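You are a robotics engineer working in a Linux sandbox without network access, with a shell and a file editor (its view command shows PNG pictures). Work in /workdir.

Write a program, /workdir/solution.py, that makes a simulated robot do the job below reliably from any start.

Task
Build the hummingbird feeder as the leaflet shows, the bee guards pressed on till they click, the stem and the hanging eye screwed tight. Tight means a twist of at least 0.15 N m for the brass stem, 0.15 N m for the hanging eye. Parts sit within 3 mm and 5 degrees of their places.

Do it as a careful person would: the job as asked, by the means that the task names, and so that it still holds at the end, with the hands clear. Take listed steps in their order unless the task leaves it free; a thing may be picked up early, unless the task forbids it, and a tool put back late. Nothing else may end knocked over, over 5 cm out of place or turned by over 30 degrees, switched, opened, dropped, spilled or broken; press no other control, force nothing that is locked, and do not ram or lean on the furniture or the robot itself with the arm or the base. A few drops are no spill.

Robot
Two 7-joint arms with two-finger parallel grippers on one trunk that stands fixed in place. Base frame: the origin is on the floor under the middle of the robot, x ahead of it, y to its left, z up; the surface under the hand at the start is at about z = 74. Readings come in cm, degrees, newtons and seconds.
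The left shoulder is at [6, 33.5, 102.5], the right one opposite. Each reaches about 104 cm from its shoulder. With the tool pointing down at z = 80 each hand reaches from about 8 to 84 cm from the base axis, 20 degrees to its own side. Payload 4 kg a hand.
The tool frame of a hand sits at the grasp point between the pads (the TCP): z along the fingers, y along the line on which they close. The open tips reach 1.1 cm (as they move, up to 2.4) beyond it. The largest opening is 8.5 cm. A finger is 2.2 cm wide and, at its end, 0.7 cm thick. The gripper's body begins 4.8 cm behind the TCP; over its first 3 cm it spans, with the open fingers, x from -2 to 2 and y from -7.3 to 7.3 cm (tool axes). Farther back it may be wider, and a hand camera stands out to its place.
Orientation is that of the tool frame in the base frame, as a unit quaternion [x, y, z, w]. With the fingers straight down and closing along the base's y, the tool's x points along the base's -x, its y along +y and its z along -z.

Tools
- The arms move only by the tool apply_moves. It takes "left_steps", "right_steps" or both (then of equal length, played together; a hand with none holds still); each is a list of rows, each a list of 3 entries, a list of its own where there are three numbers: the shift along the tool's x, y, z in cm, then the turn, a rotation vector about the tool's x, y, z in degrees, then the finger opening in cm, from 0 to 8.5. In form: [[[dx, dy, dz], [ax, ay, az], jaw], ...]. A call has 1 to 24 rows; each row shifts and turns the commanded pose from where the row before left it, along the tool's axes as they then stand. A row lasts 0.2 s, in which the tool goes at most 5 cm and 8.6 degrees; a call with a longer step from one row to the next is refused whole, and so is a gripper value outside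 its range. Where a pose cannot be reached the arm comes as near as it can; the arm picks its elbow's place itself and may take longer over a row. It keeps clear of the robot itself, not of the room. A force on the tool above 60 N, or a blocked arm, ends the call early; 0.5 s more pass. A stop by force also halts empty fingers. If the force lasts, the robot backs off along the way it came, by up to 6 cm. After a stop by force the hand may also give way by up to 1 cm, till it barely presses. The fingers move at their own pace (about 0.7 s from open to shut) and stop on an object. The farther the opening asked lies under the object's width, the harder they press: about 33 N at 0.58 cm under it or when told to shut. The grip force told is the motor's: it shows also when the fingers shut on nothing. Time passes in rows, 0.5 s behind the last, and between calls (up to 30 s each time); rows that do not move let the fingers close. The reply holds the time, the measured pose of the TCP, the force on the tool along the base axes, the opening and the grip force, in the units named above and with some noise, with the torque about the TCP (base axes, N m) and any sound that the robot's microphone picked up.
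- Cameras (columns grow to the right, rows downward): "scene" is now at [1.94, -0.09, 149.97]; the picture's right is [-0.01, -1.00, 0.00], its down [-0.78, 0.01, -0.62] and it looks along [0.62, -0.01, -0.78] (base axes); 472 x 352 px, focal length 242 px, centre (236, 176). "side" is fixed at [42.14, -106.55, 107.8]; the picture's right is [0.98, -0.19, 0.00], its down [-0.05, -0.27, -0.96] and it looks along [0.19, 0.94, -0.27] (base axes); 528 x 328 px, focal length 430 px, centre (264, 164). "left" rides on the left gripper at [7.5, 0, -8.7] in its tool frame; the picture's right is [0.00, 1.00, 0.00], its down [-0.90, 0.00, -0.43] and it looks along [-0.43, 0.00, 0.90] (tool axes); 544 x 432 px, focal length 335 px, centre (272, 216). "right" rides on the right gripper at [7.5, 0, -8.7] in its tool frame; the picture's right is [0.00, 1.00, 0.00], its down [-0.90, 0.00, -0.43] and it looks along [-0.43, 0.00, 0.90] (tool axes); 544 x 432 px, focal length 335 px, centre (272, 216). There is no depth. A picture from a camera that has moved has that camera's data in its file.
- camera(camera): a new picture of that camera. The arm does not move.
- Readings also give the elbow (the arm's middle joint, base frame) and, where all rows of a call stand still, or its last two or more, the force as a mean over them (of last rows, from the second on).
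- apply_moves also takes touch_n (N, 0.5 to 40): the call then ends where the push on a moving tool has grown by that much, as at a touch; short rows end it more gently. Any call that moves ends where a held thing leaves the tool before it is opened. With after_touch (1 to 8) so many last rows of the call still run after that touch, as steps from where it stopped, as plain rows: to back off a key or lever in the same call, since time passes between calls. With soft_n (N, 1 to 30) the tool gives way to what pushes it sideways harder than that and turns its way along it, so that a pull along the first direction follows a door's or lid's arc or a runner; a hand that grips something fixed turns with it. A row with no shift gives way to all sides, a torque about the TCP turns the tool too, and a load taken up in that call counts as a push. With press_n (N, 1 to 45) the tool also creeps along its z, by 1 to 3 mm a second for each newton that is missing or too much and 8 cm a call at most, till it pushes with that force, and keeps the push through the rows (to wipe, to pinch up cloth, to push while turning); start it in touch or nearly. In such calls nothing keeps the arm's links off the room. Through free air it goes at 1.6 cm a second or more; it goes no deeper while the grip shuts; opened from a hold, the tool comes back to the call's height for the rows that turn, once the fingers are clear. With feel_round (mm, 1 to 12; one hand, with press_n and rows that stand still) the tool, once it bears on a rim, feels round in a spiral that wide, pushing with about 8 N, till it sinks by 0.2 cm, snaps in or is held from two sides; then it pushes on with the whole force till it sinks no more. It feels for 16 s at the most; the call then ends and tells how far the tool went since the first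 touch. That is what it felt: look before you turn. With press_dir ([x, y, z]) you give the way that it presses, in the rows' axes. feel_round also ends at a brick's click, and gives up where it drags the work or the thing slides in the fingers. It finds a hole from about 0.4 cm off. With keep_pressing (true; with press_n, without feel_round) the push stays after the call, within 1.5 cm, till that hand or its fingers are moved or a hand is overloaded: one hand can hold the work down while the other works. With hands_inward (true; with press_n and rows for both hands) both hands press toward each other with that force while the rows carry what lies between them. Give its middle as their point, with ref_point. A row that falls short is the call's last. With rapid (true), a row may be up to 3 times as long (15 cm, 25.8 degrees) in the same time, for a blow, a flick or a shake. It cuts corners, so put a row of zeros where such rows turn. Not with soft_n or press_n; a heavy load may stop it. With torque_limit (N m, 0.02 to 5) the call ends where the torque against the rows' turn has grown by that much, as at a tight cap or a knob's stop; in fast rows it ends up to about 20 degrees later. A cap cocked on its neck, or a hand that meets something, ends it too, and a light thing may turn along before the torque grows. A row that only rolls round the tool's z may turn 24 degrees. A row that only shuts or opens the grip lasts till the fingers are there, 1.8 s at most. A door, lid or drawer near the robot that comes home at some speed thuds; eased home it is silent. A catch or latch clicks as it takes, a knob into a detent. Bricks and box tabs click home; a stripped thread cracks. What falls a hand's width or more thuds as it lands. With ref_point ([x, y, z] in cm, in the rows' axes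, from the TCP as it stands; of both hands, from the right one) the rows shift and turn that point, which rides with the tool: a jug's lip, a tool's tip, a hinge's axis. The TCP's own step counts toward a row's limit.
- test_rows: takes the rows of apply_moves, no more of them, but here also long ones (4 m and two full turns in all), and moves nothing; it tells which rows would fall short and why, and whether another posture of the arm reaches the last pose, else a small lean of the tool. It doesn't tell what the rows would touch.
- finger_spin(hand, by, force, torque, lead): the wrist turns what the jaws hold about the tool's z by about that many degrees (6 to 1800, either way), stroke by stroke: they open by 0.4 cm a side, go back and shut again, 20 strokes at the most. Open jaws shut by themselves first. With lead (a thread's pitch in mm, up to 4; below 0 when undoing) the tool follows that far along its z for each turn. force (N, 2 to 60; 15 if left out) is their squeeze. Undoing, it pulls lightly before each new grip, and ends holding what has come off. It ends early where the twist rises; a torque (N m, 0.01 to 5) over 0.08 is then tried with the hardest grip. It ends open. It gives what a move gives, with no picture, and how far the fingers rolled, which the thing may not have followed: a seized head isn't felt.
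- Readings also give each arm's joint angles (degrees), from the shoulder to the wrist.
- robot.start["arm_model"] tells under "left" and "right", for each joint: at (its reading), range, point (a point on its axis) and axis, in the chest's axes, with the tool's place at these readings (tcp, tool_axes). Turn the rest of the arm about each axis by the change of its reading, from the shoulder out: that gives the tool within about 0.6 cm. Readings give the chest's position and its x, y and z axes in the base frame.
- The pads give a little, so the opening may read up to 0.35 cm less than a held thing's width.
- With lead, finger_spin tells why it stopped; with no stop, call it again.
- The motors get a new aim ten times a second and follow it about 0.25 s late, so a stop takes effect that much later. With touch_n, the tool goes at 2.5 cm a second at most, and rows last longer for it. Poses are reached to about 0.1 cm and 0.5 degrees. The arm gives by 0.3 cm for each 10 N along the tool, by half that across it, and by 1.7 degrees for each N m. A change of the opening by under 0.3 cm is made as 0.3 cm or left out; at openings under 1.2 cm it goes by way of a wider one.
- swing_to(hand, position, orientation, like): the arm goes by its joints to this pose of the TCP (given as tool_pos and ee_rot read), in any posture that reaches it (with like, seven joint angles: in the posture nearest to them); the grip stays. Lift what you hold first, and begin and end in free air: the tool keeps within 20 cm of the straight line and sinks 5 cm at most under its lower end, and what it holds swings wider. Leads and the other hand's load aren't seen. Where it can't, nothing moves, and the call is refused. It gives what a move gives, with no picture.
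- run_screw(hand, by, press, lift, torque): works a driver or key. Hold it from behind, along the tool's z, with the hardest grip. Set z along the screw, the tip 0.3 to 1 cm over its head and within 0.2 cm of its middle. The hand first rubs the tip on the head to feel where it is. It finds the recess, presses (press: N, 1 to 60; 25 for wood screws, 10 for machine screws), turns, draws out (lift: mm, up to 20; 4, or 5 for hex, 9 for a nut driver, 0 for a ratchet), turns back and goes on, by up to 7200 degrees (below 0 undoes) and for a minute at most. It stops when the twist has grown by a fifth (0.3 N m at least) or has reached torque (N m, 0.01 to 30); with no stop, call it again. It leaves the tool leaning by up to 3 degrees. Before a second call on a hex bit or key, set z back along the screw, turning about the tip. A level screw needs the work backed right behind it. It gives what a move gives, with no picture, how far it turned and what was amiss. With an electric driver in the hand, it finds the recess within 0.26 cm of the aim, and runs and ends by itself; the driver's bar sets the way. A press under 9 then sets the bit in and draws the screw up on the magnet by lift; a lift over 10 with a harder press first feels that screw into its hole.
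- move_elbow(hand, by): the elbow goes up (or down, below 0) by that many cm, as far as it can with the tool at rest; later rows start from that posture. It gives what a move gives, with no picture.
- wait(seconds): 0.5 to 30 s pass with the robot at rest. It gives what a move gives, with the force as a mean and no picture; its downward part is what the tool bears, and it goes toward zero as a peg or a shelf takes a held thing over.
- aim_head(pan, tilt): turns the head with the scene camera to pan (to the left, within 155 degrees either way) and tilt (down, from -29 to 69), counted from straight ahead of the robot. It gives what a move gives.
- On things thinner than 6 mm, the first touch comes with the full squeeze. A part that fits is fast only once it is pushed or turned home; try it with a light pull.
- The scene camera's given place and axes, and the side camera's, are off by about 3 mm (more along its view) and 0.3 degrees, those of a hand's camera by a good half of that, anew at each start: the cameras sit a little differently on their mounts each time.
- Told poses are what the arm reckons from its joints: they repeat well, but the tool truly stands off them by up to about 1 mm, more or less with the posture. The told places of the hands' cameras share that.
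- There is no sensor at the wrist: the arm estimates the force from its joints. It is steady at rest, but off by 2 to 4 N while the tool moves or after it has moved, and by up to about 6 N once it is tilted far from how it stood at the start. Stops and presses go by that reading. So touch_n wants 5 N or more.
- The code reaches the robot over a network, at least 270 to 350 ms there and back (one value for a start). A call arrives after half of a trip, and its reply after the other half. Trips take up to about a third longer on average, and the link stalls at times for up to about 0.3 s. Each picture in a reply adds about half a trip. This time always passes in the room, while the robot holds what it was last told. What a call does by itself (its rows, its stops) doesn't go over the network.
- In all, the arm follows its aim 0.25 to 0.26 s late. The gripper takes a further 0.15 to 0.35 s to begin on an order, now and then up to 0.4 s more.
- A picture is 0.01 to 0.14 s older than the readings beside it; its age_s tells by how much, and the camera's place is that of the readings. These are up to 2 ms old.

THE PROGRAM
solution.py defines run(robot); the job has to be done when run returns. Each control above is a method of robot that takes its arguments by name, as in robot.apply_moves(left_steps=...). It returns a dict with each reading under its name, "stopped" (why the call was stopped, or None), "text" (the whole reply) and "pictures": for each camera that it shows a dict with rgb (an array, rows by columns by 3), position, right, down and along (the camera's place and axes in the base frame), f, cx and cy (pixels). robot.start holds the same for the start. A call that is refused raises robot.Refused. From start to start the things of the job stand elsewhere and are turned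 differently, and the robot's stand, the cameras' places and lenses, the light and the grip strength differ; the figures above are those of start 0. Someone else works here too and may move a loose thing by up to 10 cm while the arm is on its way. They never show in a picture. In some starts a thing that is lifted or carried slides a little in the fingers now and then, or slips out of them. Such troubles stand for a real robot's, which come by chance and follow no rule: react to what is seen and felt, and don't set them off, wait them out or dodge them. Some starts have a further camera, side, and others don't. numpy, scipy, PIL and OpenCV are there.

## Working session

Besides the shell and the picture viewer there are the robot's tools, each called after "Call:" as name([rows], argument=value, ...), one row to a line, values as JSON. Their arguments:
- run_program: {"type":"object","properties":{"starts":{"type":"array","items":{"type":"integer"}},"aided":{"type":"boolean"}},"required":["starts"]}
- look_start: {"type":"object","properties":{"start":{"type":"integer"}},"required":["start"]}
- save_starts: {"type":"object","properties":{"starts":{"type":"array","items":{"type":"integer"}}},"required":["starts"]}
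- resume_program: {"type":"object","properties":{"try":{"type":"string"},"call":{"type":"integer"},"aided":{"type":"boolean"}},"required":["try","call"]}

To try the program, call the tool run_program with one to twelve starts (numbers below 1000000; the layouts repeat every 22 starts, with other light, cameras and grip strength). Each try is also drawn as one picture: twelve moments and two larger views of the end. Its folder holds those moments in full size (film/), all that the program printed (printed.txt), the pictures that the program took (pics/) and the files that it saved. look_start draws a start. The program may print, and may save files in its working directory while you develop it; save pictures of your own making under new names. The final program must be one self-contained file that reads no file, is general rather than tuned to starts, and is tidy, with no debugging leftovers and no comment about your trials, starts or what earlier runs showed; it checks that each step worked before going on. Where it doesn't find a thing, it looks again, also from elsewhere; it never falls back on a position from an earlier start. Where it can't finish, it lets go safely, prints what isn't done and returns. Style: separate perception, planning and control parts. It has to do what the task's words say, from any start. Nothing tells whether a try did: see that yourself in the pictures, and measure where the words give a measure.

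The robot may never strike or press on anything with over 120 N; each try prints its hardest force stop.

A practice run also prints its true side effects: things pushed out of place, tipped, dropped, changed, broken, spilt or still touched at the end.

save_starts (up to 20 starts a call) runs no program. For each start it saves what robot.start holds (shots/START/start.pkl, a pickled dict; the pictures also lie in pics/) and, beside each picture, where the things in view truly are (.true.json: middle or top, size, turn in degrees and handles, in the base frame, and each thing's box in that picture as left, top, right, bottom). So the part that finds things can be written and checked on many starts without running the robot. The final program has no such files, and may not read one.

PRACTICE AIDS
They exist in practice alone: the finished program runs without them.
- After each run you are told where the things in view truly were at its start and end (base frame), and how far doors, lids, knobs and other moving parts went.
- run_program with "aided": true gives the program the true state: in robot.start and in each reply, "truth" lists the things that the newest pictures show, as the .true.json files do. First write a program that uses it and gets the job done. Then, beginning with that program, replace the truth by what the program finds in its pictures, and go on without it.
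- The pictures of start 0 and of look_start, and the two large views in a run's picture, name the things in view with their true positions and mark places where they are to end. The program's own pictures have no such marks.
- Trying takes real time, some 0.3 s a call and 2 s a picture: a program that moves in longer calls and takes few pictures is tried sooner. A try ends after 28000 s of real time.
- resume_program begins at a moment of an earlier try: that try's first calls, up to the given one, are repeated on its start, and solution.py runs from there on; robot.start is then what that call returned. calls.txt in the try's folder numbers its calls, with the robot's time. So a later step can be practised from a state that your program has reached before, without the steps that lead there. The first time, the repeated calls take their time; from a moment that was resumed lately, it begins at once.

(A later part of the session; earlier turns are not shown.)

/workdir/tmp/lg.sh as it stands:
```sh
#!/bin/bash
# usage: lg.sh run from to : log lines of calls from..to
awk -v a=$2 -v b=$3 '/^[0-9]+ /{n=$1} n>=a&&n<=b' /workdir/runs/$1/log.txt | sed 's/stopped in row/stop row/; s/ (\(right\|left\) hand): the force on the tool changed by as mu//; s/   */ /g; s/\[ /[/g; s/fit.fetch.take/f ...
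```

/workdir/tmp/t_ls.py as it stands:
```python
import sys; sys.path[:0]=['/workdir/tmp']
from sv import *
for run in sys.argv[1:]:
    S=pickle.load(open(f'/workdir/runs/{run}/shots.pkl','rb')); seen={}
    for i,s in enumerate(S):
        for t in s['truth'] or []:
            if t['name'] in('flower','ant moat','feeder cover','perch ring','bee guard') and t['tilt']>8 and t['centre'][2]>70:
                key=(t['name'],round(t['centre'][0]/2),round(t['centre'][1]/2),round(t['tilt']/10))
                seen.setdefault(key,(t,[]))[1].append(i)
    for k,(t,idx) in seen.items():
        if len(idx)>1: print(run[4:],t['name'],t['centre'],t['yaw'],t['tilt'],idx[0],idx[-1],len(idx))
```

View /workdir/tmp/m.png

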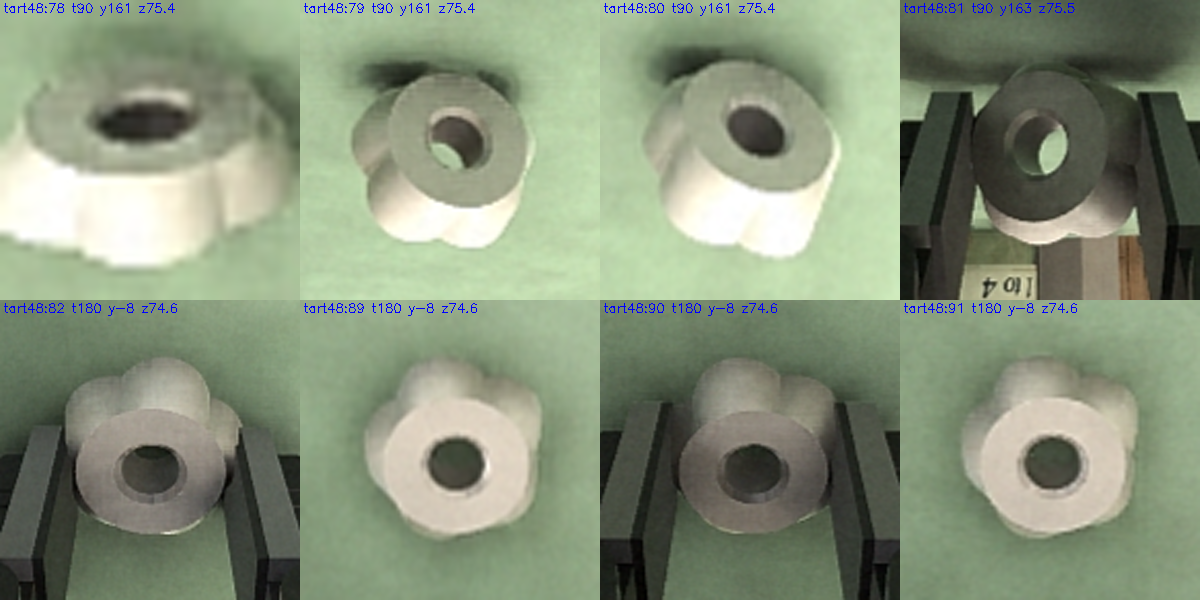

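```bash
cd /workdir; bash tmp/lg.sh 029_start44 520 690 150 | grep -v "travel.move\|follow (\|settle.move\|rise.move\|shows (\|centre_on\|look_round\|find_ports\|recover" | cut -c1-150 | head -60; python3 tmp/t_ls.py 029_start44 029_start49 029_start42 029_start47| grep -v "stem\|eye \[.*103" | cut -c1-200
```

```text
 DROPPED moat from [59.4 5.81 90.74] feeder [61.83 1.63 74. ]
>>> Trouble: TEST drop of the moat.
 plan_grasp (0.1) moat right raise 5.8 [50.09 11.58 76.75] y-39 l45
529 install.put_on.fetch.take.sight.look shot 137
531 install.put_on.fetch.take.sight.look shot 138
533 install.put_on.fetch.take.sight.look shot 139
>>> Trouble: the ant moat isn't where it was.
 find_stray (0.7) None
 plan_grasp (0.1) moat left bring 13.4 [50.67 11.13 76.91] y-38 l0
549 install.put_on.fetch.take.sight.look shot 146
 sight (0.1) moat [50.46 11.13 76.36] t86 q0.81 true [50.4, 11.3, 76.5] yaw -128.0 tilt 90 err [0.06 -0.17]
 plan_grasp (0.1) moat left bring 12.5 [50.46 11.13 76.91] y-38 l0
551 install.put_on.fetch.take.pinch.feel._play 1339s l 10 [50.46 11.14 76.83] y-38 l0.2 w 6.4 F [0 2 0] M 0.15 q [-6 62 -60 95 61 61 145] 
552 install.put_on.fetch.take.pinch.grip._play 1341s l 2 [50.5 11.19 76.88] y-38 l0.2 w 4.74 F [0 2 0] M 0.12 q [-6 62 -60 94 61 61 145] 
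553 install.put_on.fetch.take.pinch.look shot 147
 measure_held (0.0) shift [-0.04 0.01 0. ] moat [50.47 11.2 76.36] t86 q1.00 true [50.3, 11.3, 76.4] yaw -128.0 tilt 90 err [0.17 -0.1 ]
 plan_put_down (0.2) [61.07 25.03 76.92] y22 l0
555 install.put_on.fetch.put_down.feel._play 1349s l 12 [61.12 25.11 76.9 ] y22 l0.4 w 4.74 F [-4 2 2] M 0.23 q [-17 62 -50 80 51 62 114] 
556 install.put_on.fetch.put_down.let_go.grip._play 1351s l 2 [61.11 25.11 76.9 ] y22 l0.3 w 6.44 F [-2 2 -4] M 0.22 q [-17 62 -50 80 51 62 114] 
 plan_grasp (0.2) moat left raise 3.9 [60.69 24.94 76.73] y22 l45
559 install.put_on.fetch.take.sight.look shot 148
561 install.put_on.fetch.take.sight.look shot 149
563 install.put_on.fetch.take.sight.look shot 150
>>> Trouble: the ant moat isn't where it was.
 find_stray (0.7) None
 plan_grasp (0.1) moat left bring 12.9 [61.15 25.16 76.91] y22 l0
578 install.put_on.fetch.take.sight.look shot 157
 sight (0.1) moat [61.1 25.04 76.36] t86 q0.80 true [60.9, 25.0, 76.4] yaw -68.0 tilt 90 err [0.2 0.04]
 plan_grasp (0.1) moat left bring 12.3 [61.1 25.04 76.91] y22 l0
580 install.put_on.fetch.take.pinch.feel._play 1403s l 10 [61.1 25.01 76.83] y22 l0.1 w 6.44 F [0 0 -1] M 0.29 q [-17 63 -52 81 53 62 114] 
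581 install.put_on.fetch.take.pinch.grip._play 1405s l 2 [61.11 25.02 76.85] y22 l0.2 w 4.74 F [0 0 -1] M 0.28 q [-17 63 -52 81 53 62 114] 
582 install.put_on.fetch.take.pinch.look shot 158
 measure_held (0.0) shift [-0.04 -0.06 0. ] moat [61.06 24.96 76.36] t86 q1.00 true [60.9, 24.9, 76.4] yaw -68.0 tilt 90 err [0.16 0.06]
 plan_put_down (0.2) [61.03 25.07 76.87] y62 l0
584 install.put_on.fetch.put_down.feel._play 1412s l 12 [61.05 25.05 76.85] y61 l0.2 w 4.74 F [-1 2 4] M 0.27 q [-14 60 -44 81 46 58 78] 
585 install.put_on.fetch.put_down.let_go.grip._play 1415s l 2 [61.05 25.05 76.85] y61 l0.2 w 6.44 F [0 1 -1] M 0.26 q [-14 60 -44 81 46 58 78] 
 plan_grasp (0.1) moat left raise 4.3 [61.2 25.32 76.73] y-119 l45
589 install.put_on.fetch.take.sight.look shot 159
591 install.put_on.fetch.take.sight.look shot 160
593 install.put_on.fetch.take.sight.look shot 161
>>> Trouble: the ant moat isn't where it was.
 find_stray (0.7) None
 plan_grasp (0.2) moat left raise 1.9 [60.47 24.45 76.75] y62 l45
609 install.put_on.fetch.take.sight.look shot 168
611 install.put_on.fetch.take.sight.look shot 169
613 install.put_on.fetch.take.sight.look shot 170
>>> Trouble: the ant moat isn't where it was.
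 find_stray (0.7) None
 plan_grasp (0.2) moat left raise 10.1 [61.11 25.55 76.75] y-119 l45
629 install.put_on.fetch.take.sight.look shot 177
631 install.put_on.fetch.take.sight.look shot 178
633 install.put_on.fetch.take.sight.look shot 179
>>> Trouble: the ant moat isn't where it was.
 find_stray (0.7) None
 plan_grasp (0.2) moat left raise 6.9 [60.44 24.47 76.75] y62 l45
649 install.put_on.fetch.take.sight.look shot 186
651 install.put_on.fetch.take.sight.look shot 187
653 install.put_on.fetch.take.sight.look shot 188
>>> Trouble: the ant moat isn't where it was.
 find_stray (0.7) None
start44 flower [48.0, -5.6, 75.5] 99.0 83 43 48 6
start44 flower [54.5, 8.4, 77.4] 154.0 44 57 63 7
start44 flower [52.4, -10.7, 75.4] 174.0 90 71 75 5
start44 flower [56.3, -2.9, 79.0] -91.0 154 86 91 6
start44 flower [63.9, 5.5, 78.4] -118.0 180 96 216 13
start44 flower [64.8, 5.0, 78.4] -121.0 180 103 120 18
start44 flower [65.1, 5.1, 78.4] -121.0 180 121 211 90
start44 ant moat [50.4, 11.3, 76.5] -128.0 90 135 147 13
start44 ant moat [60.9, 25.0, 76.4] -68.0 90 148 196 49
start44 flower [58.3, -1.6, 78.4] 79.0 180 217 221 4
start49 ant moat [51.9, 3.4, 80.8] 84.0 74 100 143 44
start49 ant moat [54.0, 0.2, 80.8] 87.0 73 144 186 43
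start49 ant moat [54.8, -3.3, 80.8] 88.0 73 187 229 43
start49 ant moat [51.6, -1.4, 80.8] 88.0 72 230 272 43
start49 ant moat [55.3, -1.3, 80.8] 88.0 72 273 315 43
start49 ant moat [51.5, -0.3, 80.8] 88.0 72 316 446 48
start49 ant moat [41.4, 1.8, 80.8] 88.0 71 321 360 40
start49 ant moat [48.4, -0.3, 80.8] 88.0 71 361 403 43
start49 ant moat [55.6, -0.9, 80.8] 89.0 70 447 487 41
start42 perch ring [45.2, -0.6, 77.2] -110.0 17 15 20 6
start47 feeder cover [57.8, -9.4, 77.2] -100.0 13 25 30 6
start47 flower [58.7, -14.5, 74.8] 1.0 12 25 30 6
start47 feeder cover [56.7, -12.0, 77.1] -80.0 12 31 70 40
start47 feeder cover [59.5, -10.1, 77.1] -96.0 12 71 76 6
start47 flower [44.7, 5.9, 77.9] -56.0 45 100 105 6
start47 flower [52.9, 17.0, 75.4] -9.0 90 107 108 2
start47 flower [51.0, 2.8, 75.4] 123.0 90 135 140 6
start47 bee guard [28.9, -10.0, 74.8] 67.0 90 169 178 10
start47 bee guard [51.1, 15.0, 74.8] 127.0 90 179 181 3
```

```bash
cd /workdir; ls; wc -l src/*; cat mk.sh; cat src/a_base.py
```

```text
feeder.py
mk.sh
pics
runs
shots
solution.py
src
start0
tmp
   188 src/a_base.py
   782 src/b_perception.py
   518 src/c_planning.py
   718 src/d_control.py
    72 src/e_dev.py
    26 src/f_drop.py
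  2304 total
#!/bin/bash
cd /workdir
cat src/a_base.py src/b_perception.py src/c_planning.py src/d_control.py > feeder.py
case "$1" in
 final) cp feeder.py solution.py;;
 drop) cat feeder.py src/e_dev.py src/f_drop.py > solution.py;;
 *) cat feeder.py src/e_dev.py > solution.py;;
esac
python3 -c "import ast;ast.parse(open('solution.py').read())"
"""Builds the hummingbird feeder of the leaflet with two arms and their hand cameras.

The file has four parts: models of the parts and the gripper, perception, planning and
control.  Lengths are in cm, angles in degrees, and poses are 4 x 4 matrices in the base frame.
"""
import copy
import itertools
import re
from contextlib import suppress
from dataclasses import dataclass, replace

import cv2
import numpy as np
from scipy import ndimage
from scipy.optimize import least_squares
from scipy.spatial import cKDTree
from scipy.spatial.transform import Rotation

# ======================================================================================
# Models
# ======================================================================================

TABLE = 74.0
X, Y, Z = np.eye(3)


def unit(v):
    return v / np.linalg.norm(v)


def wrap(angle, period=360):
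    return (angle + period / 2) % period - period / 2


def heading(angle):
    return np.array([np.cos(np.radians(angle)), np.sin(np.radians(angle)), 0])


def azimuth(v):
    return np.degrees(np.arctan2(v[1], v[0]))


def gap(a, b):
    """Distance as seen from above."""
    return np.linalg.norm(np.asarray(a)[..., :2] - np.asarray(b)[..., :2], axis=-1)


def shift(v):
    pose = np.eye(4)
    pose[:3, 3] = v
    return pose


def turn(axis, angle, pivot=(0, 0, 0)):
    pose = np.eye(4)
    pose[:3, :3] = cv2.Rodrigues(np.radians(angle) * np.asarray(axis, float))[0]
    pose[:3, 3] = pivot - pose[:3, :3] @ pivot
    return pose


def rotation_vector(pose):
    return Rotation.from_matrix(pose[:3, :3]).as_rotvec(degrees=True)


def inverse(pose):
    return np.linalg.inv(pose)


def carry(pose, points):
    return np.asarray(points) @ pose[:3, :3].T + pose[:3, 3]


def place_of(pose):
    return pose[:3, 3]


def tilt_of(pose):
    return np.degrees(np.arccos(np.clip(pose[2, 2], -1, 1)))


def upright(place, height, spin=0):
    return shift([place[0], place[1], height]) @ turn(Z, spin)


def at_height(pose, height):
    return shift(Z * (height - pose[2, 3])) @ pose


# A shape is a list of convex pieces, each given by its corner points.  A part's frame has its
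# origin in the middle of its foot and z along its axis.

def circle(radius, z, centre=(0, 0, 0), count=None):
    angles = np.linspace(0, 2 * np.pi, count or int(12 + 7 * radius), endpoint=False)
    return np.c_[radius * np.cos(angles), radius * np.sin(angles), np.full(len(angles), z)] + centre


def lathe(*profile, centre=(0, 0, 0)):
    """A convex solid of revolution through these (radius, height) pairs."""
    return np.vstack([circle(radius, z, centre) for radius, z in profile])


def drum(radius, bottom, top, centre=(0, 0, 0)):
    return lathe((radius, bottom), (radius, top), centre=centre)


def hoop(radius, section, count):
    """A ring about z with this cross-section, given as (outward, upward) pairs."""
    cuts = [np.array([(radius + out) * heading(angle) + up * Z for out, up in section])
            for angle in np.linspace(0, 360, count + 1)]
    return [np.vstack(pair) for pair in zip(cuts, cuts[1:])]


def round_section(radius, z):
    return circle(radius, 0, (0, z, 0), 12)[:, :2]


def box(x, y, z):
    return np.array(list(itertools.product(x, y, z)), float)


def cloud(shape, pitch=0.6):
    """Points spread through a shape, its corners first."""
    points = list(shape)
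    for piece in shape:
        ends = piece[::max(1, len(piece) // 40)]
        for share in np.linspace(0, 0.5, int(np.ptp(piece, axis=0).max() / pitch / 2) + 2)[1:]:
            points.append((ends[:, None] * share + ends * (1 - share)).reshape(-1, 3))
    points = np.vstack(points)
    return points[np.unique(np.round(points / pitch), axis=0, return_index=True)[1]]


def fivefold(piece):
    return [carry(turn(Z, 72 * k), piece) for k in range(5)]


BIG, ON_PORT = ("dish", "ring", "cover"), ("flower", "guard")
PORT_RADIUS, PORT_TOP, PLATE_TOP, BOSS_TOP = 5.1, 2.9, 0.85, 2.5
PERCH_RADIUS, PERCH_HEIGHT = 10.1, 1.28
DISH_BODY = [lathe((6.0, 0), (8.1, 1.3), (8.1, 1.5)), drum(7.38, 1.5, 3.27)]
ROD = [drum(0.25, 3.3, 6.4)]
PERCH = hoop(PERCH_RADIUS, round_section(0.31, PERCH_HEIGHT), 60)
THREAD = [drum(0.25, 5.8, 9.4)]
SHAPES = {
    "dish": DISH_BODY + ROD,
    "ring": PERCH + hoop(7.73, [(-0.2, 0), (0.2, 0), (0.2, 1.27), (-0.2, 1.27)], 48)
    + fivefold(np.vstack([box([7.9], [-0.2, 0.2], [0.9, 1.3]), box([10.0], [-0.2, 0.2], [1.1, 1.5])])),
    "cover": [lathe((7.85, 0), (7.93, 0.4), (7.93, PLATE_TOP)), drum(1.3, PLATE_TOP, BOSS_TOP)]
    + fivefold(drum(0.42, PLATE_TOP, PORT_TOP, (PORT_RADIUS, 0, 0))),
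    "stem": [drum(1.3, 0, 1.4), drum(0.4, 1.4, 5.4), drum(0.9, 5.4, 5.8)] + THREAD,
    "flower": fivefold(np.vstack([circle(1.27, 0), circle(0.86, 1.2, (0.8, 0, 0))])),
    "guard": [lathe((0.81, 0), (0.81, 1.23), (0.47, 1.57))],
    "moat": [lathe((2.28, 0), (2.44, 2.55)), drum(0.7, 2.5, 2.8)],
    "eye": [lathe((1.1, 0), (1.1, 1.3), (0.8, 1.7))]
    + [carry(shift(3.35 * Z) @ turn(Y, 90), piece) for piece in hoop(1.63, round_section(0.22, 0), 24)],
}
HEIGHT = {kind: np.vstack(shape)[:, 2].max() for kind, shape in SHAPES.items()}
CLOUD = {kind: cloud(shape, 0.8 if kind in BIG else 0.35) for kind, shape in SHAPES.items()}
RADIUS = {kind: max(gap(points, Z).max(), HEIGHT[kind] / 2) for kind, points in CLOUD.items()}

# Heights of a part's foot above the table: where it meets what it goes on, and where it ends.
ENTRY = {"ring": 3.3, "cover": 6.4, "stem": 6.4, "flower": 5.8, "guard": 5.8, "moat": 14.75, "eye": 14.75}
SEAT = {"ring": 1.5, "cover": 2.9, "stem": 5.37, "flower": 3.77, "guard": 5.0, "moat": 11.05, "eye": 13.8}
THREAD_TRAVEL = {"stem": 0.5, "eye": 0.42}
SHORT_OF_SEAT = {"guard": 0.2, **THREAD_TRAVEL}


def finger_end(width):
    """How far the fingertips reach beyond the TCP at this opening."""
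    return np.sqrt(5.75 ** 2 - (width / 2 - 0.55) ** 2) - 3.3


def finger_boxes(width):
    """Pads, their backs and the links of both fingers, as (x, y, z) ranges in the tool frame."""
    side, end = width / 2, finger_end(width)
    one = [((-1.1, 1.1), (side, side + 0.75), (end - 3.75, end)),
           ((-0.75, 0.75), (side + 0.75, side + 1.4), (end - 3.75, end - 0.65)),
           ((-2.0, 2.0), (side + 0.3, side + 2.0), (-5.5, end - 3.8)),
           ((-1.4, 1.4), (side + 0.3, side + 3.9), (-6.0, end - 3.9)),
           ((-2.0, 2.0), (0, max(5.2, side + 3.1)), (-8.0, -4.8))]
    return [(x, sorted(sign * np.array(y)), z) for x, y, z in one for sign in (1, -1)]


def gripper_boxes(width):
    """The fingers, then the body, the block on its back, the camera and the camera's mount."""
    return finger_boxes(width) + [
        ((-3.0, 3.0), (-4.2, 4.2), (-10.0, -8.0)), ((-4.2, 4.2), (-4.2, 4.2), (-31.0, -10.0)),
        ((-5.4, -2.7), (-1.3, 1.3), (-12.0, -8.4)), ((6.7, 9.7), (-1.5, 1.5), (-11.5, -8.3)),
        ((2.0, 8.2), (-2.5, 2.5), (-17.5, -11.0))]
```

```bash
cd /workdir; sed -n 1,420p src/b_perception.py
```

```text
# ======================================================================================
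# Perception
# ======================================================================================

COLOUR = {"dish": "pale", "ring": "red", "cover": "red", "moat": "red",
          "flower": "white", "guard": "gold", "stem": "gold", "eye": "gold"}
COUNT = {kind: 5 if kind in ("flower", "guard") else 1 for kind in COLOUR}
SPAN = {"dish": (11, 24), "ring": (13, 28), "cover": (11, 22), "moat": (4, 8),
        "flower": (2.2, 5), "guard": (1.1, 3.2), "stem": (2.4, 16), "eye": (2.4, 10)}
HOLES = {"flower": (1.2, 0.45, 0.9), "cover": (BOSS_TOP, 0.35, 0.8), "moat": (2.8, 0.35, 0.65)}
BRIGHT_RINGS = {"flower": (1.42, (1.05,), 1.22), "moat": (1.5, (2.2, 2.3, 2.4), 1.35)}
PORT_DOT = (0.15, 0.33)
ROSETTE = 0.31
STEM_OVER_RED = [drum(1.3, 1.25, 1.4)] + SHAPES["stem"][1:]  # the nut's side mirrors the cover
FALLEN_TILTS = {"stem": (95.4,), "eye": (103,), "guard": (90, 180), "moat": (86.4, 180), "flower": (79, 180)}


def grow(mask, pixels):
    kernel = cv2.getStructuringElement(cv2.MORPH_ELLIPSE, (2 * pixels + 1,) * 2)
    return cv2.dilate(mask.astype(np.uint8), kernel) > 0


def sample(image, pixels, order=1):
    return ndimage.map_coordinates(image, [pixels[..., 1], pixels[..., 0]], order=order, mode="nearest")


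def edge_distance(mask):
    """Pixels from the mask's edge, negative inside."""
    inside = mask.astype(np.uint8)
    return (cv2.distanceTransform(1 - inside, cv2.DIST_L2, 3).clip(0, 200)
            - cv2.distanceTransform(inside, cv2.DIST_L2, 3).clip(0, 200) + inside - 0.5)


def peak_of(grid, values, radius):
    """The middle of the highest peak of values on a grid, and its height."""
    peak, best = values.max(), grid[np.unravel_index(values.argmax(), values.shape)]
    weights = np.maximum(values - peak + 0.3 * abs(peak) + 1e-6, 0) * (gap(grid, best) < radius)
    return (grid * weights[..., None]).sum(axis=(0, 1)) / weights.sum(), peak


def camera_pose(picture):
    pose = shift(picture["position"])
    pose[:3, :3] = np.transpose([picture["right"], picture["down"], picture["along"]])
    return pose


def chroma(rgb):
    """Logarithms of red and of blue over green."""
    log = np.log(rgb + 10)
    return log[..., 0] - log[..., 1], log[..., 2] - log[..., 1]


def table_colour(picture):
    rgb = picture["rgb"].astype(np.float32)
    red, blue = chroma(rgb)
    return np.median(rgb[(red + blue < -0.15) & (abs(red - blue) < 0.25) & (rgb[..., 1] > 50)], axis=0)


class View:
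    """A picture from a hand's camera, sorted by colour, with the camera's corrected place."""

    def __init__(self, picture, tool, width, table, mount_error=(0, 0, 0)):
        self.tool = tool
        self.axes = np.array([picture["right"], picture["down"], picture["along"]], float)
        self.eye = np.array(picture["position"], float) + tool[:3, :3] @ mount_error
        self.focal = picture["f"]
        self.centre = np.array([picture["cx"], picture["cy"]]) - 0.5
        self.rgb = cv2.GaussianBlur(picture["rgb"].astype(np.float32), (0, 0), 0.6)
        self.size = self.rgb.shape[:2]
        red, blue = chroma(self.rgb)
        table_red, table_blue = chroma(table)
        light = self.rgb.max(axis=2) / table.max()
        gold = (blue < table_blue - 0.18) & (red < -1.2 * blue)
        ruddy = (red > 0.3) & ~gold
        green = (red + blue < 0.55 * (table_red + table_blue)) & ~gold & (light > 0.2)
        white = ~(gold | ruddy | green) & (light > 0.3)
        self.masks = {"gold": gold, "red": ruddy, "white": white, "pale": white | gold,
                      "table": green, "dark": light < 0.55}
        self.hidden = grow(self.draw([box(*b) for b in finger_boxes(width)], tool), 2)

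    def without(self, covered):
        """This view with further pixels counted as hidden."""
        view = copy.copy(self)
        view.hidden = self.hidden if covered is None else self.hidden | covered
        return view

    def behind(self, part):
        """This view with what a part covers counted as hidden."""
        return self.without(grow(self.draw(part.shape, part.pose), 4))

    def crop(self, low, high):
        """The part of this view between two corners, and its window in the whole."""
        low, high = np.maximum(low, 0).astype(int), np.maximum(high, 0).astype(int)
        window = np.s_[low[1]:high[1], low[0]:high[0]]
        view = copy.copy(self)
        view.centre, view.rgb, view.hidden = self.centre - low, self.rgb[window], self.hidden[window]
        view.masks = {name: mask[window] for name, mask in self.masks.items()}
        view.size = view.hidden.shape
        return view, window

    def project(self, points):
        local = (np.asarray(points) - self.eye) @ self.axes.T
        return self.centre + self.focal * local[..., :2] / np.maximum(local[..., 2:], 0.5)

    def scale(self, point):
        """Pixels to the centimetre at a point."""
        return self.focal / np.linalg.norm(point - self.eye)

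    def on_level(self, pixels, height):
        offsets = (np.asarray(pixels, float) - self.centre) / self.focal
        rays = offsets @ self.axes[:2] + self.axes[2]
        return self.eye + rays * (height - self.eye[2]) / np.minimum(rays[..., 2:], -0.02)

    def clear(self, pixels):
        """Which of these pixels lie in the picture and are not covered."""
        inside = ((pixels > 1) & (pixels < np.array(self.size[::-1]) - 2)).all(axis=-1)
        return inside & ~sample(self.hidden, pixels, 0)

    def hulls(self, shape, pose):
        """For each piece of a shape, the corners on its outline: in the part's frame and as pixels."""
        points = np.vstack(shape)
        pixels = self.project(carry(pose, points)).astype(np.float32)
        ends = np.cumsum([0] + [len(piece) for piece in shape])
        for first, last in zip(ends, ends[1:]):
            order = first + cv2.convexHull(pixels[first:last], returnPoints=False)[:, 0]
            yield points[order], pixels[order]

    def draw(self, shape, pose):
        image = np.zeros(self.size, np.uint8)
        for _, pixels in self.hulls(shape, pose):
            cv2.fillConvexPoly(image, np.round(pixels * 16).astype(np.int32), 1, shift=4)
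        return image > 0

    def outline(self, shape, pose):
        """Points of a shape, in its own frame, that make up the uncovered part of its silhouette here."""
        starts, ends, lengths = [], [], []
        for corners, pixels in self.hulls(shape, pose):
            starts.append(corners)
            ends.append(np.roll(corners, -1, axis=0))
            lengths.append(np.linalg.norm(np.roll(pixels, -1, axis=0) - pixels, axis=1))
        starts, ends = np.vstack(starts), np.vstack(ends)
        walked = np.r_[0, np.cumsum(np.minimum(np.concatenate(lengths), 300))]
        edge, share = np.divmod(np.interp(np.arange(0.01, walked[-1], 1.5), walked, np.arange(len(walked))), 1)
        edge = edge.astype(int)
        points = starts[edge] + share[:, None] * (ends[edge] - starts[edge])
        inner = ~grow(~self.draw(shape, pose), 1)
        pixels = self.project(carry(pose, points))
        return points[self.clear(pixels) & ~sample(inner, pixels, 0)]

    def share_seen(self, shape, pose):
        return self.clear(self.project(carry(pose, np.vstack(shape)))).mean()

    def overlap(self, shape, pose, mask):
        drawn = self.draw(shape, pose) & ~self.hidden
        return (drawn & mask).sum() / max(1, (drawn | mask & ~self.hidden).sum())

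    def fit(self, shape, pose, mask, *freedom, **options):
        return fit_shape([(self, mask)], shape, pose, *freedom, **options)

    def level_patch(self, image, point, reach, pitch):
        """A level square about a point: its grid, the image's values there, and which of them count."""
        steps = np.arange(-round(reach / pitch), round(reach / pitch) + 1) * pitch
        grid = point + steps[:, None, None] * X + steps[None, :, None] * Y
        pixels = self.project(grid).astype(np.float32)
        values = cv2.remap(image.astype(np.float32), pixels, None, cv2.INTER_LINEAR, borderMode=cv2.BORDER_REPLICATE)
        return grid, values, self.clear(pixels)

    def spot_contrast(self, point, radius, rim, reach):
        """How much darker than its rim a level disc is, for every place about a point."""
        pitch = 0.04
        grid, colours, clear = self.level_patch(self.rgb, point, reach + rim, pitch)
        near = np.arange(-round(rim / pitch), round(rim / pitch) + 1) * pitch
        distance, bearing = np.hypot(near[:, None], near), np.arctan2(near[:, None], near)

        def mean(kernel):
            return cv2.filter2D(np.log(colours + 15), -1, kernel / kernel.sum())

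        band = (distance > radius + pitch) & (distance <= rim)
        sides = np.array([mean(band & (np.cos(bearing - angle) > 0.7)) for angle in np.arange(6) * np.pi / 3])
        contrast = ((sides.min(axis=0) + sides.mean(axis=0)) / 2 - mean(distance <= radius)).max(axis=2)
        return grid, np.where(clear & (gap(grid, point) <= reach), contrast, -1)

    def dark_spot(self, point, radius, rim, reach):
        """The middle of the darkest level disc near a point, and its contrast."""
        return peak_of(*self.spot_contrast(point, radius, rim, reach), radius)

    def rosette(self, point, reach):
        """The middle of a level pattern of six dots round a seventh near a point, and its contrast."""
        pitch = 0.03
        grid, shade, clear = self.level_patch(np.log(self.rgb[..., 0] + 15), point, reach + 0.6, pitch)
        dots = cv2.GaussianBlur(shade, (0, 0), 0.13 / pitch) - cv2.GaussianBlur(shade, (0, 0), 0.04 / pitch)
        contrast = np.full(dots.shape, -1.0)
        for spin in range(0, 60, 10):
            offsets = [0 * X] + [ROSETTE / pitch * heading(spin + 60 * k) for k in range(6)]
            seven = np.array([np.roll(dots, -np.round(offset[:2]).astype(int), (0, 1)) for offset in offsets])
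            contrast = np.maximum(contrast, (seven.mean(axis=0) + seven.min(axis=0)) / 2)
        return peak_of(grid, np.where(clear & (gap(grid, point) <= reach), contrast, -1), 0.12)

    def share(self, colour, points):
        """The share of these points that shows a colour; None where most of them are hidden."""
        pixels = self.project(points)
        clear = self.clear(pixels)
        return sample(self.masks[colour], pixels[clear], 0).mean() if clear.mean() > 0.5 else None


def fit_shape(sights, shape, pose, shifts=(X, Y), turns=(), reach=4.0, pivot=(0, 0, 0)):
    """Moves a shape along and about the given axes till its silhouettes lie on the edges of (view, mask) pairs.

    Returns the pose and how well the silhouettes have found edges, from 0 to 1.
    """
    views, distances = [view for view, _ in sights], [edge_distance(mask) for _, mask in sights]
    shifts = np.reshape(shifts, (-1, 3))
    still = np.zeros(len(shifts) + len(turns))

    def moved(amounts):
        result = pose
        for axis, amount in zip(turns, amounts[len(shifts):]):
            result = turn(axis, 15 * amount, carry(pose, pivot)) @ result
        return shift(amounts[:len(shifts)] @ shifts) @ result

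    def misses(amounts):
        now = moved(amounts)
        return np.concatenate([sample(distance, view.project(carry(now, points)))
                               for view, distance, points in zip(views, distances, outlines)]).astype(float)

    def slopes(amounts):
        steps = 0.02 * np.eye(len(amounts))
        return np.array([misses(amounts + step) - misses(amounts - step) for step in steps]).T / 0.04

    for scale in (reach, max(1.5, reach / 3), 0.8):
        outlines = [view.outline(shape, pose) for view in views]
        if sum(map(len, outlines)) < 8:
            return pose, 0.0
        best = least_squares(misses, still, slopes, loss="cauchy", f_scale=scale, max_nfev=15, ftol=1e-3)
        pose = moved(best.x)
    return pose, 1 - np.mean(np.minimum(abs(best.fun) / max(3, 0.25 * views[0].scale(place_of(pose))), 1))


def mount_error(view, width):
    """How far the camera sits off its told place, judged by the open fingertips (tool axes)."""
    side, end = width / 2, finger_end(width)
    profile = [(1.07, end - 3.75)] + [(0.52 + 0.55 * x, end - 0.55 + 0.55 * z)
                                      for x, z, _ in map(heading, (0, 30, 60, 90))]
    pads = [np.vstack([box([-x, x], [sign * side, sign * (side + 0.7)], [z]) for x, z in profile])
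            for sign in (1, -1)]
    column, row = view.project(carry(view.tool, [1.1, side + 0.75, end]))
    rows, columns = np.indices(view.size)
    tips = copy.copy(view)
    tips.hidden = (rows > row + 100) | (rows > row + 12) & (abs(columns - view.centre[0]) > column - view.centre[0])
    dark = view.masks["dark"] & ~view.masks["red"] & ~view.masks["gold"]
    pose, quality = tips.fit(pads, view.tool, dark, (X, Y, Z), reach=8)
    return -place_of(inverse(view.tool) @ pose), quality


@dataclass(eq=False)
class Part:
    kind: str
    pose: np.ndarray
    quality: float = 1.0
    detail: float = 0.0

    @property
    def shape(self):
        return SHAPES[self.kind]

    @property
    def points(self):
        return carry(self.pose, CLOUD[self.kind])

    @property
    def middle(self):
        return carry(self.pose, HEIGHT[self.kind] / 2 * Z)

    @property
    def bottom(self):
        return self.points[:, 2].min()

    @property
    def standing(self):
        return self.kind in BIG or tilt_of(self.pose) < 25

    @property
    def inverted(self):
        return tilt_of(self.pose) > 155

    @property
    def lying(self):
        return not (self.standing or self.inverted)

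    def levelled(self):
        """This part as it would rest on the table, in the nearest attitude that it can keep there."""
        tilt = tilt_of(self.pose)
        usual = min((0, *FALLEN_TILTS.get(self.kind, ())), key=lambda usual: abs(usual - tilt))
        turned = Part(self.kind, turn(heading(azimuth(self.pose[:3, 2]) + 90), usual - tilt, self.middle) @ self.pose)
        return Part(self.kind, shift((TABLE - turned.bottom) * Z) @ turned.pose)


def resting(kind, place, tilt, direction):
    """The pose of a part that rests with its middle over a place and its axis tipped toward a direction."""
    pose = turn(Z, direction) @ turn(Y, tilt) @ shift(-HEIGHT[kind] / 2 * Z)
    return shift([place[0], place[1], TABLE - carry(pose, np.vstack(SHAPES[kind]))[:, 2].min()]) @ pose


def attitudes(kind):
    """The (tilt, direction) pairs to try for a loose part."""
    spins = {"eye": (0, 45, 90, 135), "flower": (0, 24, 48)}.get(kind, (0,))
    return [(tilt, direction) for tilt in (0, *FALLEN_TILTS.get(kind, ()))
            for direction in (range(0, 360, 20) if tilt % 180 else spins)]


def find_round(view, colour, point, reach, weight):
    """The middle of a level round thing within some reach of a point; weight rates its colour at each radius."""
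    pitch = 0.15
    grid, shown, clear = view.level_patch(view.masks[colour], point, reach + 12, pitch)
    near = np.arange(-76, 77) * pitch
    kernel = weight(np.hypot(near[:, None], near)).astype(np.float32)
    votes = cv2.filter2D(shown * clear, -1, kernel) * (gap(grid, point) < reach)
    return grid[np.unravel_index(votes.argmax(), votes.shape)]


def find_dish(view, place):
    """The dish near a place, also where the perch ring lies across it."""
    view = view.without(grow(view.masks["red"], 2))
    middle = find_round(view, "pale", place + 2.4 * Z, 14, lambda radius: (radius < 7.5) - 2 * (abs(radius - 9.5) < 0.8))
    return Part("dish", *view.fit(DISH_BODY, upright(middle, TABLE), view.masks["pale"]))


def find_ring(view, guess, reach=14):
    """The perch ring within some reach of a guessed pose, at that height and turned as its spokes are."""
    def weight(radius):
        return (abs(radius - PERCH_RADIUS) < 0.3) - 0.6 * (abs(abs(radius - PERCH_RADIUS) - 0.8) < 0.3)

    middle = find_round(view, "red", carry(guess, PERCH_HEIGHT * Z), reach, weight)
    pose, quality = view.fit(PERCH, upright(middle, guess[2, 3], azimuth(guess[:3, 0])), view.masks["red"], reach=2)
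    spins = np.arange(-36, 36, 1.0)
    spokes = [[radius * heading(spin + 72 * k) + 1.2 * Z for k in range(5) for radius in (8.9, 9.15, 9.4)]
              for spin in spins]
    pixels = view.project(carry(pose, spokes))
    clear = view.clear(pixels)
    score = (clear * (sample(view.masks["red"], pixels, 0) - 0.4)).sum(axis=1)
    spin = spins[np.argmax(ndimage.gaussian_filter1d(score, 1.5, mode="wrap"))] if score.max() > 1 else 0
    return Part("ring", pose @ turn(Z, spin), quality * (view.share_seen(PERCH, pose) > 0.2))


def settle(view, kind, pose, mask, reach=4.0):
    """Fits a resting part to a blob."""
    shape = SHAPES[kind]
    if kind == "ring":
        pose, reach = find_ring(view, pose, 6).pose, 2
    round_one = kind in ("dish", "cover", "stem", "guard", "moat") and abs(pose[2, 2]) > 0.9
    pose, quality = view.fit(shape, pose, mask, turns=() if round_one else (Z,), reach=reach,
                             pivot=HEIGHT[kind] / 2 * Z)
    explained = grow(view.draw(shape, pose), 1 + int(view.scale(place_of(pose)) / 12))
    return Part(kind, pose, quality * explained[mask].mean())


def by_its_mark(view, part):
    """The pose of a standing part by the hole or the dots in its top; None if they aren't seen."""
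    top = carry(part.pose, HEIGHT[part.kind] * Z)
    if part.kind == "guard":
        mark, contrast = view.rosette(top, 0.7)
    else:
        top = carry(part.pose, HOLES[part.kind][0] * Z)
        mark, contrast = view.dark_spot(top, *HOLES[part.kind][1:], 0.9)
    return shift(mark - top) @ part.pose if contrast > (0.085 if part.kind == "guard" else 0.13) else None


def has_bright_ring(view, part):
    """Whether a ring on top of a part is much brighter than what lies next to it: a moat's rim or a flower's foot."""
    beside, rings, ratio = BRIGHT_RINGS[part.kind]
    circles = [circle(radius, HEIGHT[part.kind] / 2 - 0.1, part.middle) for radius in (beside, *rings)]
    shades = [np.median(sample(view.rgb[..., 0], view.project(points))) for points in circles]
    return max(shades[1:]) > ratio * (shades[0] + 1)


def marks_agree(view, part):
    """How well the dark places on a guard agree with its dots or its bore, from -1 to 1; 0 from the side."""
    scale, body = view.scale(part.middle), ~grow(~view.draw(part.shape, part.pose), 1)
    shade = (view.rgb[..., 0] + 10) * body
    disc = cv2.getStructuringElement(cv2.MORPH_ELLIPSE, (int(scale) | 1,) * 2)
    dark = body * np.maximum(0.85 - shade / np.maximum(cv2.morphologyEx(shade, cv2.MORPH_CLOSE, disc), 1), 0)
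    facing = part.pose[:3, 2] @ unit(view.eye - part.middle)
    end, depth = (HEIGHT["guard"], 0.1) if facing > 0 else (0, 0.4)
    due = depth * body * view.draw([circle(0.44, end)], part.pose)
    dark, due = (cv2.GaussianBlur(image.astype(np.float32), (0, 0), 0.14 * scale) for image in (dark, due))
    agreement = 4 * (dark * due).sum() / ((dark ** 2).sum() + (due ** 2).sum() + 1e-6) - 1
    return agreement * np.clip(4 * abs(facing) - 1.6, 0, 1)


def sharpen(view, part):
    """Corrects the pose of a part by its clearest feature, and rates it lower where that is missing."""
    if part.kind in BRIGHT_RINGS and not part.lying and (
            has_bright_ring(view, part) != (part.standing if part.kind == "moat" else part.inverted)):
        return Part(part.kind, part.pose, part.quality / 2)
    if part.kind == "guard" and view.scale(part.middle) > 12:
        part = Part(part.kind, part.pose, part.quality + 0.12 * marks_agree(view, part))
    if part.kind in ON_PORT and part.standing:
        pose = by_its_mark(view, part)
        if pose is not None:
            return Part(part.kind, pose, part.quality + 0.15)
        return Part(part.kind, part.pose, part.quality * (0.75 if view.scale(part.middle) > 16 else 1))
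    if part.kind == "dish" and view.share_seen(ROD, part.pose) == 1:
        pose, quality = view.fit(ROD, part.pose, view.masks["gold"])
        if quality > 0.55 and gap(place_of(pose), place_of(part.pose)) < 1.5:
            return Part(part.kind, pose, max(part.quality, 0.7))
    return Part(part.kind, part.pose, part.quality * (0.6 if part.kind == "dish" else 1))


def identify(view, blob, kinds):
    """The part, of one of these kinds, that best explains a blob."""
    pixels = np.argwhere(blob)[:, ::-1]
    spots = view.on_level(cv2.convexHull(pixels)[:, 0], TABLE + 1)
    span = 2 * cv2.minEnclosingCircle(spots[:, :2].astype(np.float32))[1]
    middle = (pixels.min(axis=0) + pixels.max(axis=0)) / 2
    guesses = []
    for kind in (kind for kind in kinds if SPAN[kind][0] < span < SPAN[kind][1]):
        parts = []
        for tilt, direction in attitudes(kind):
```

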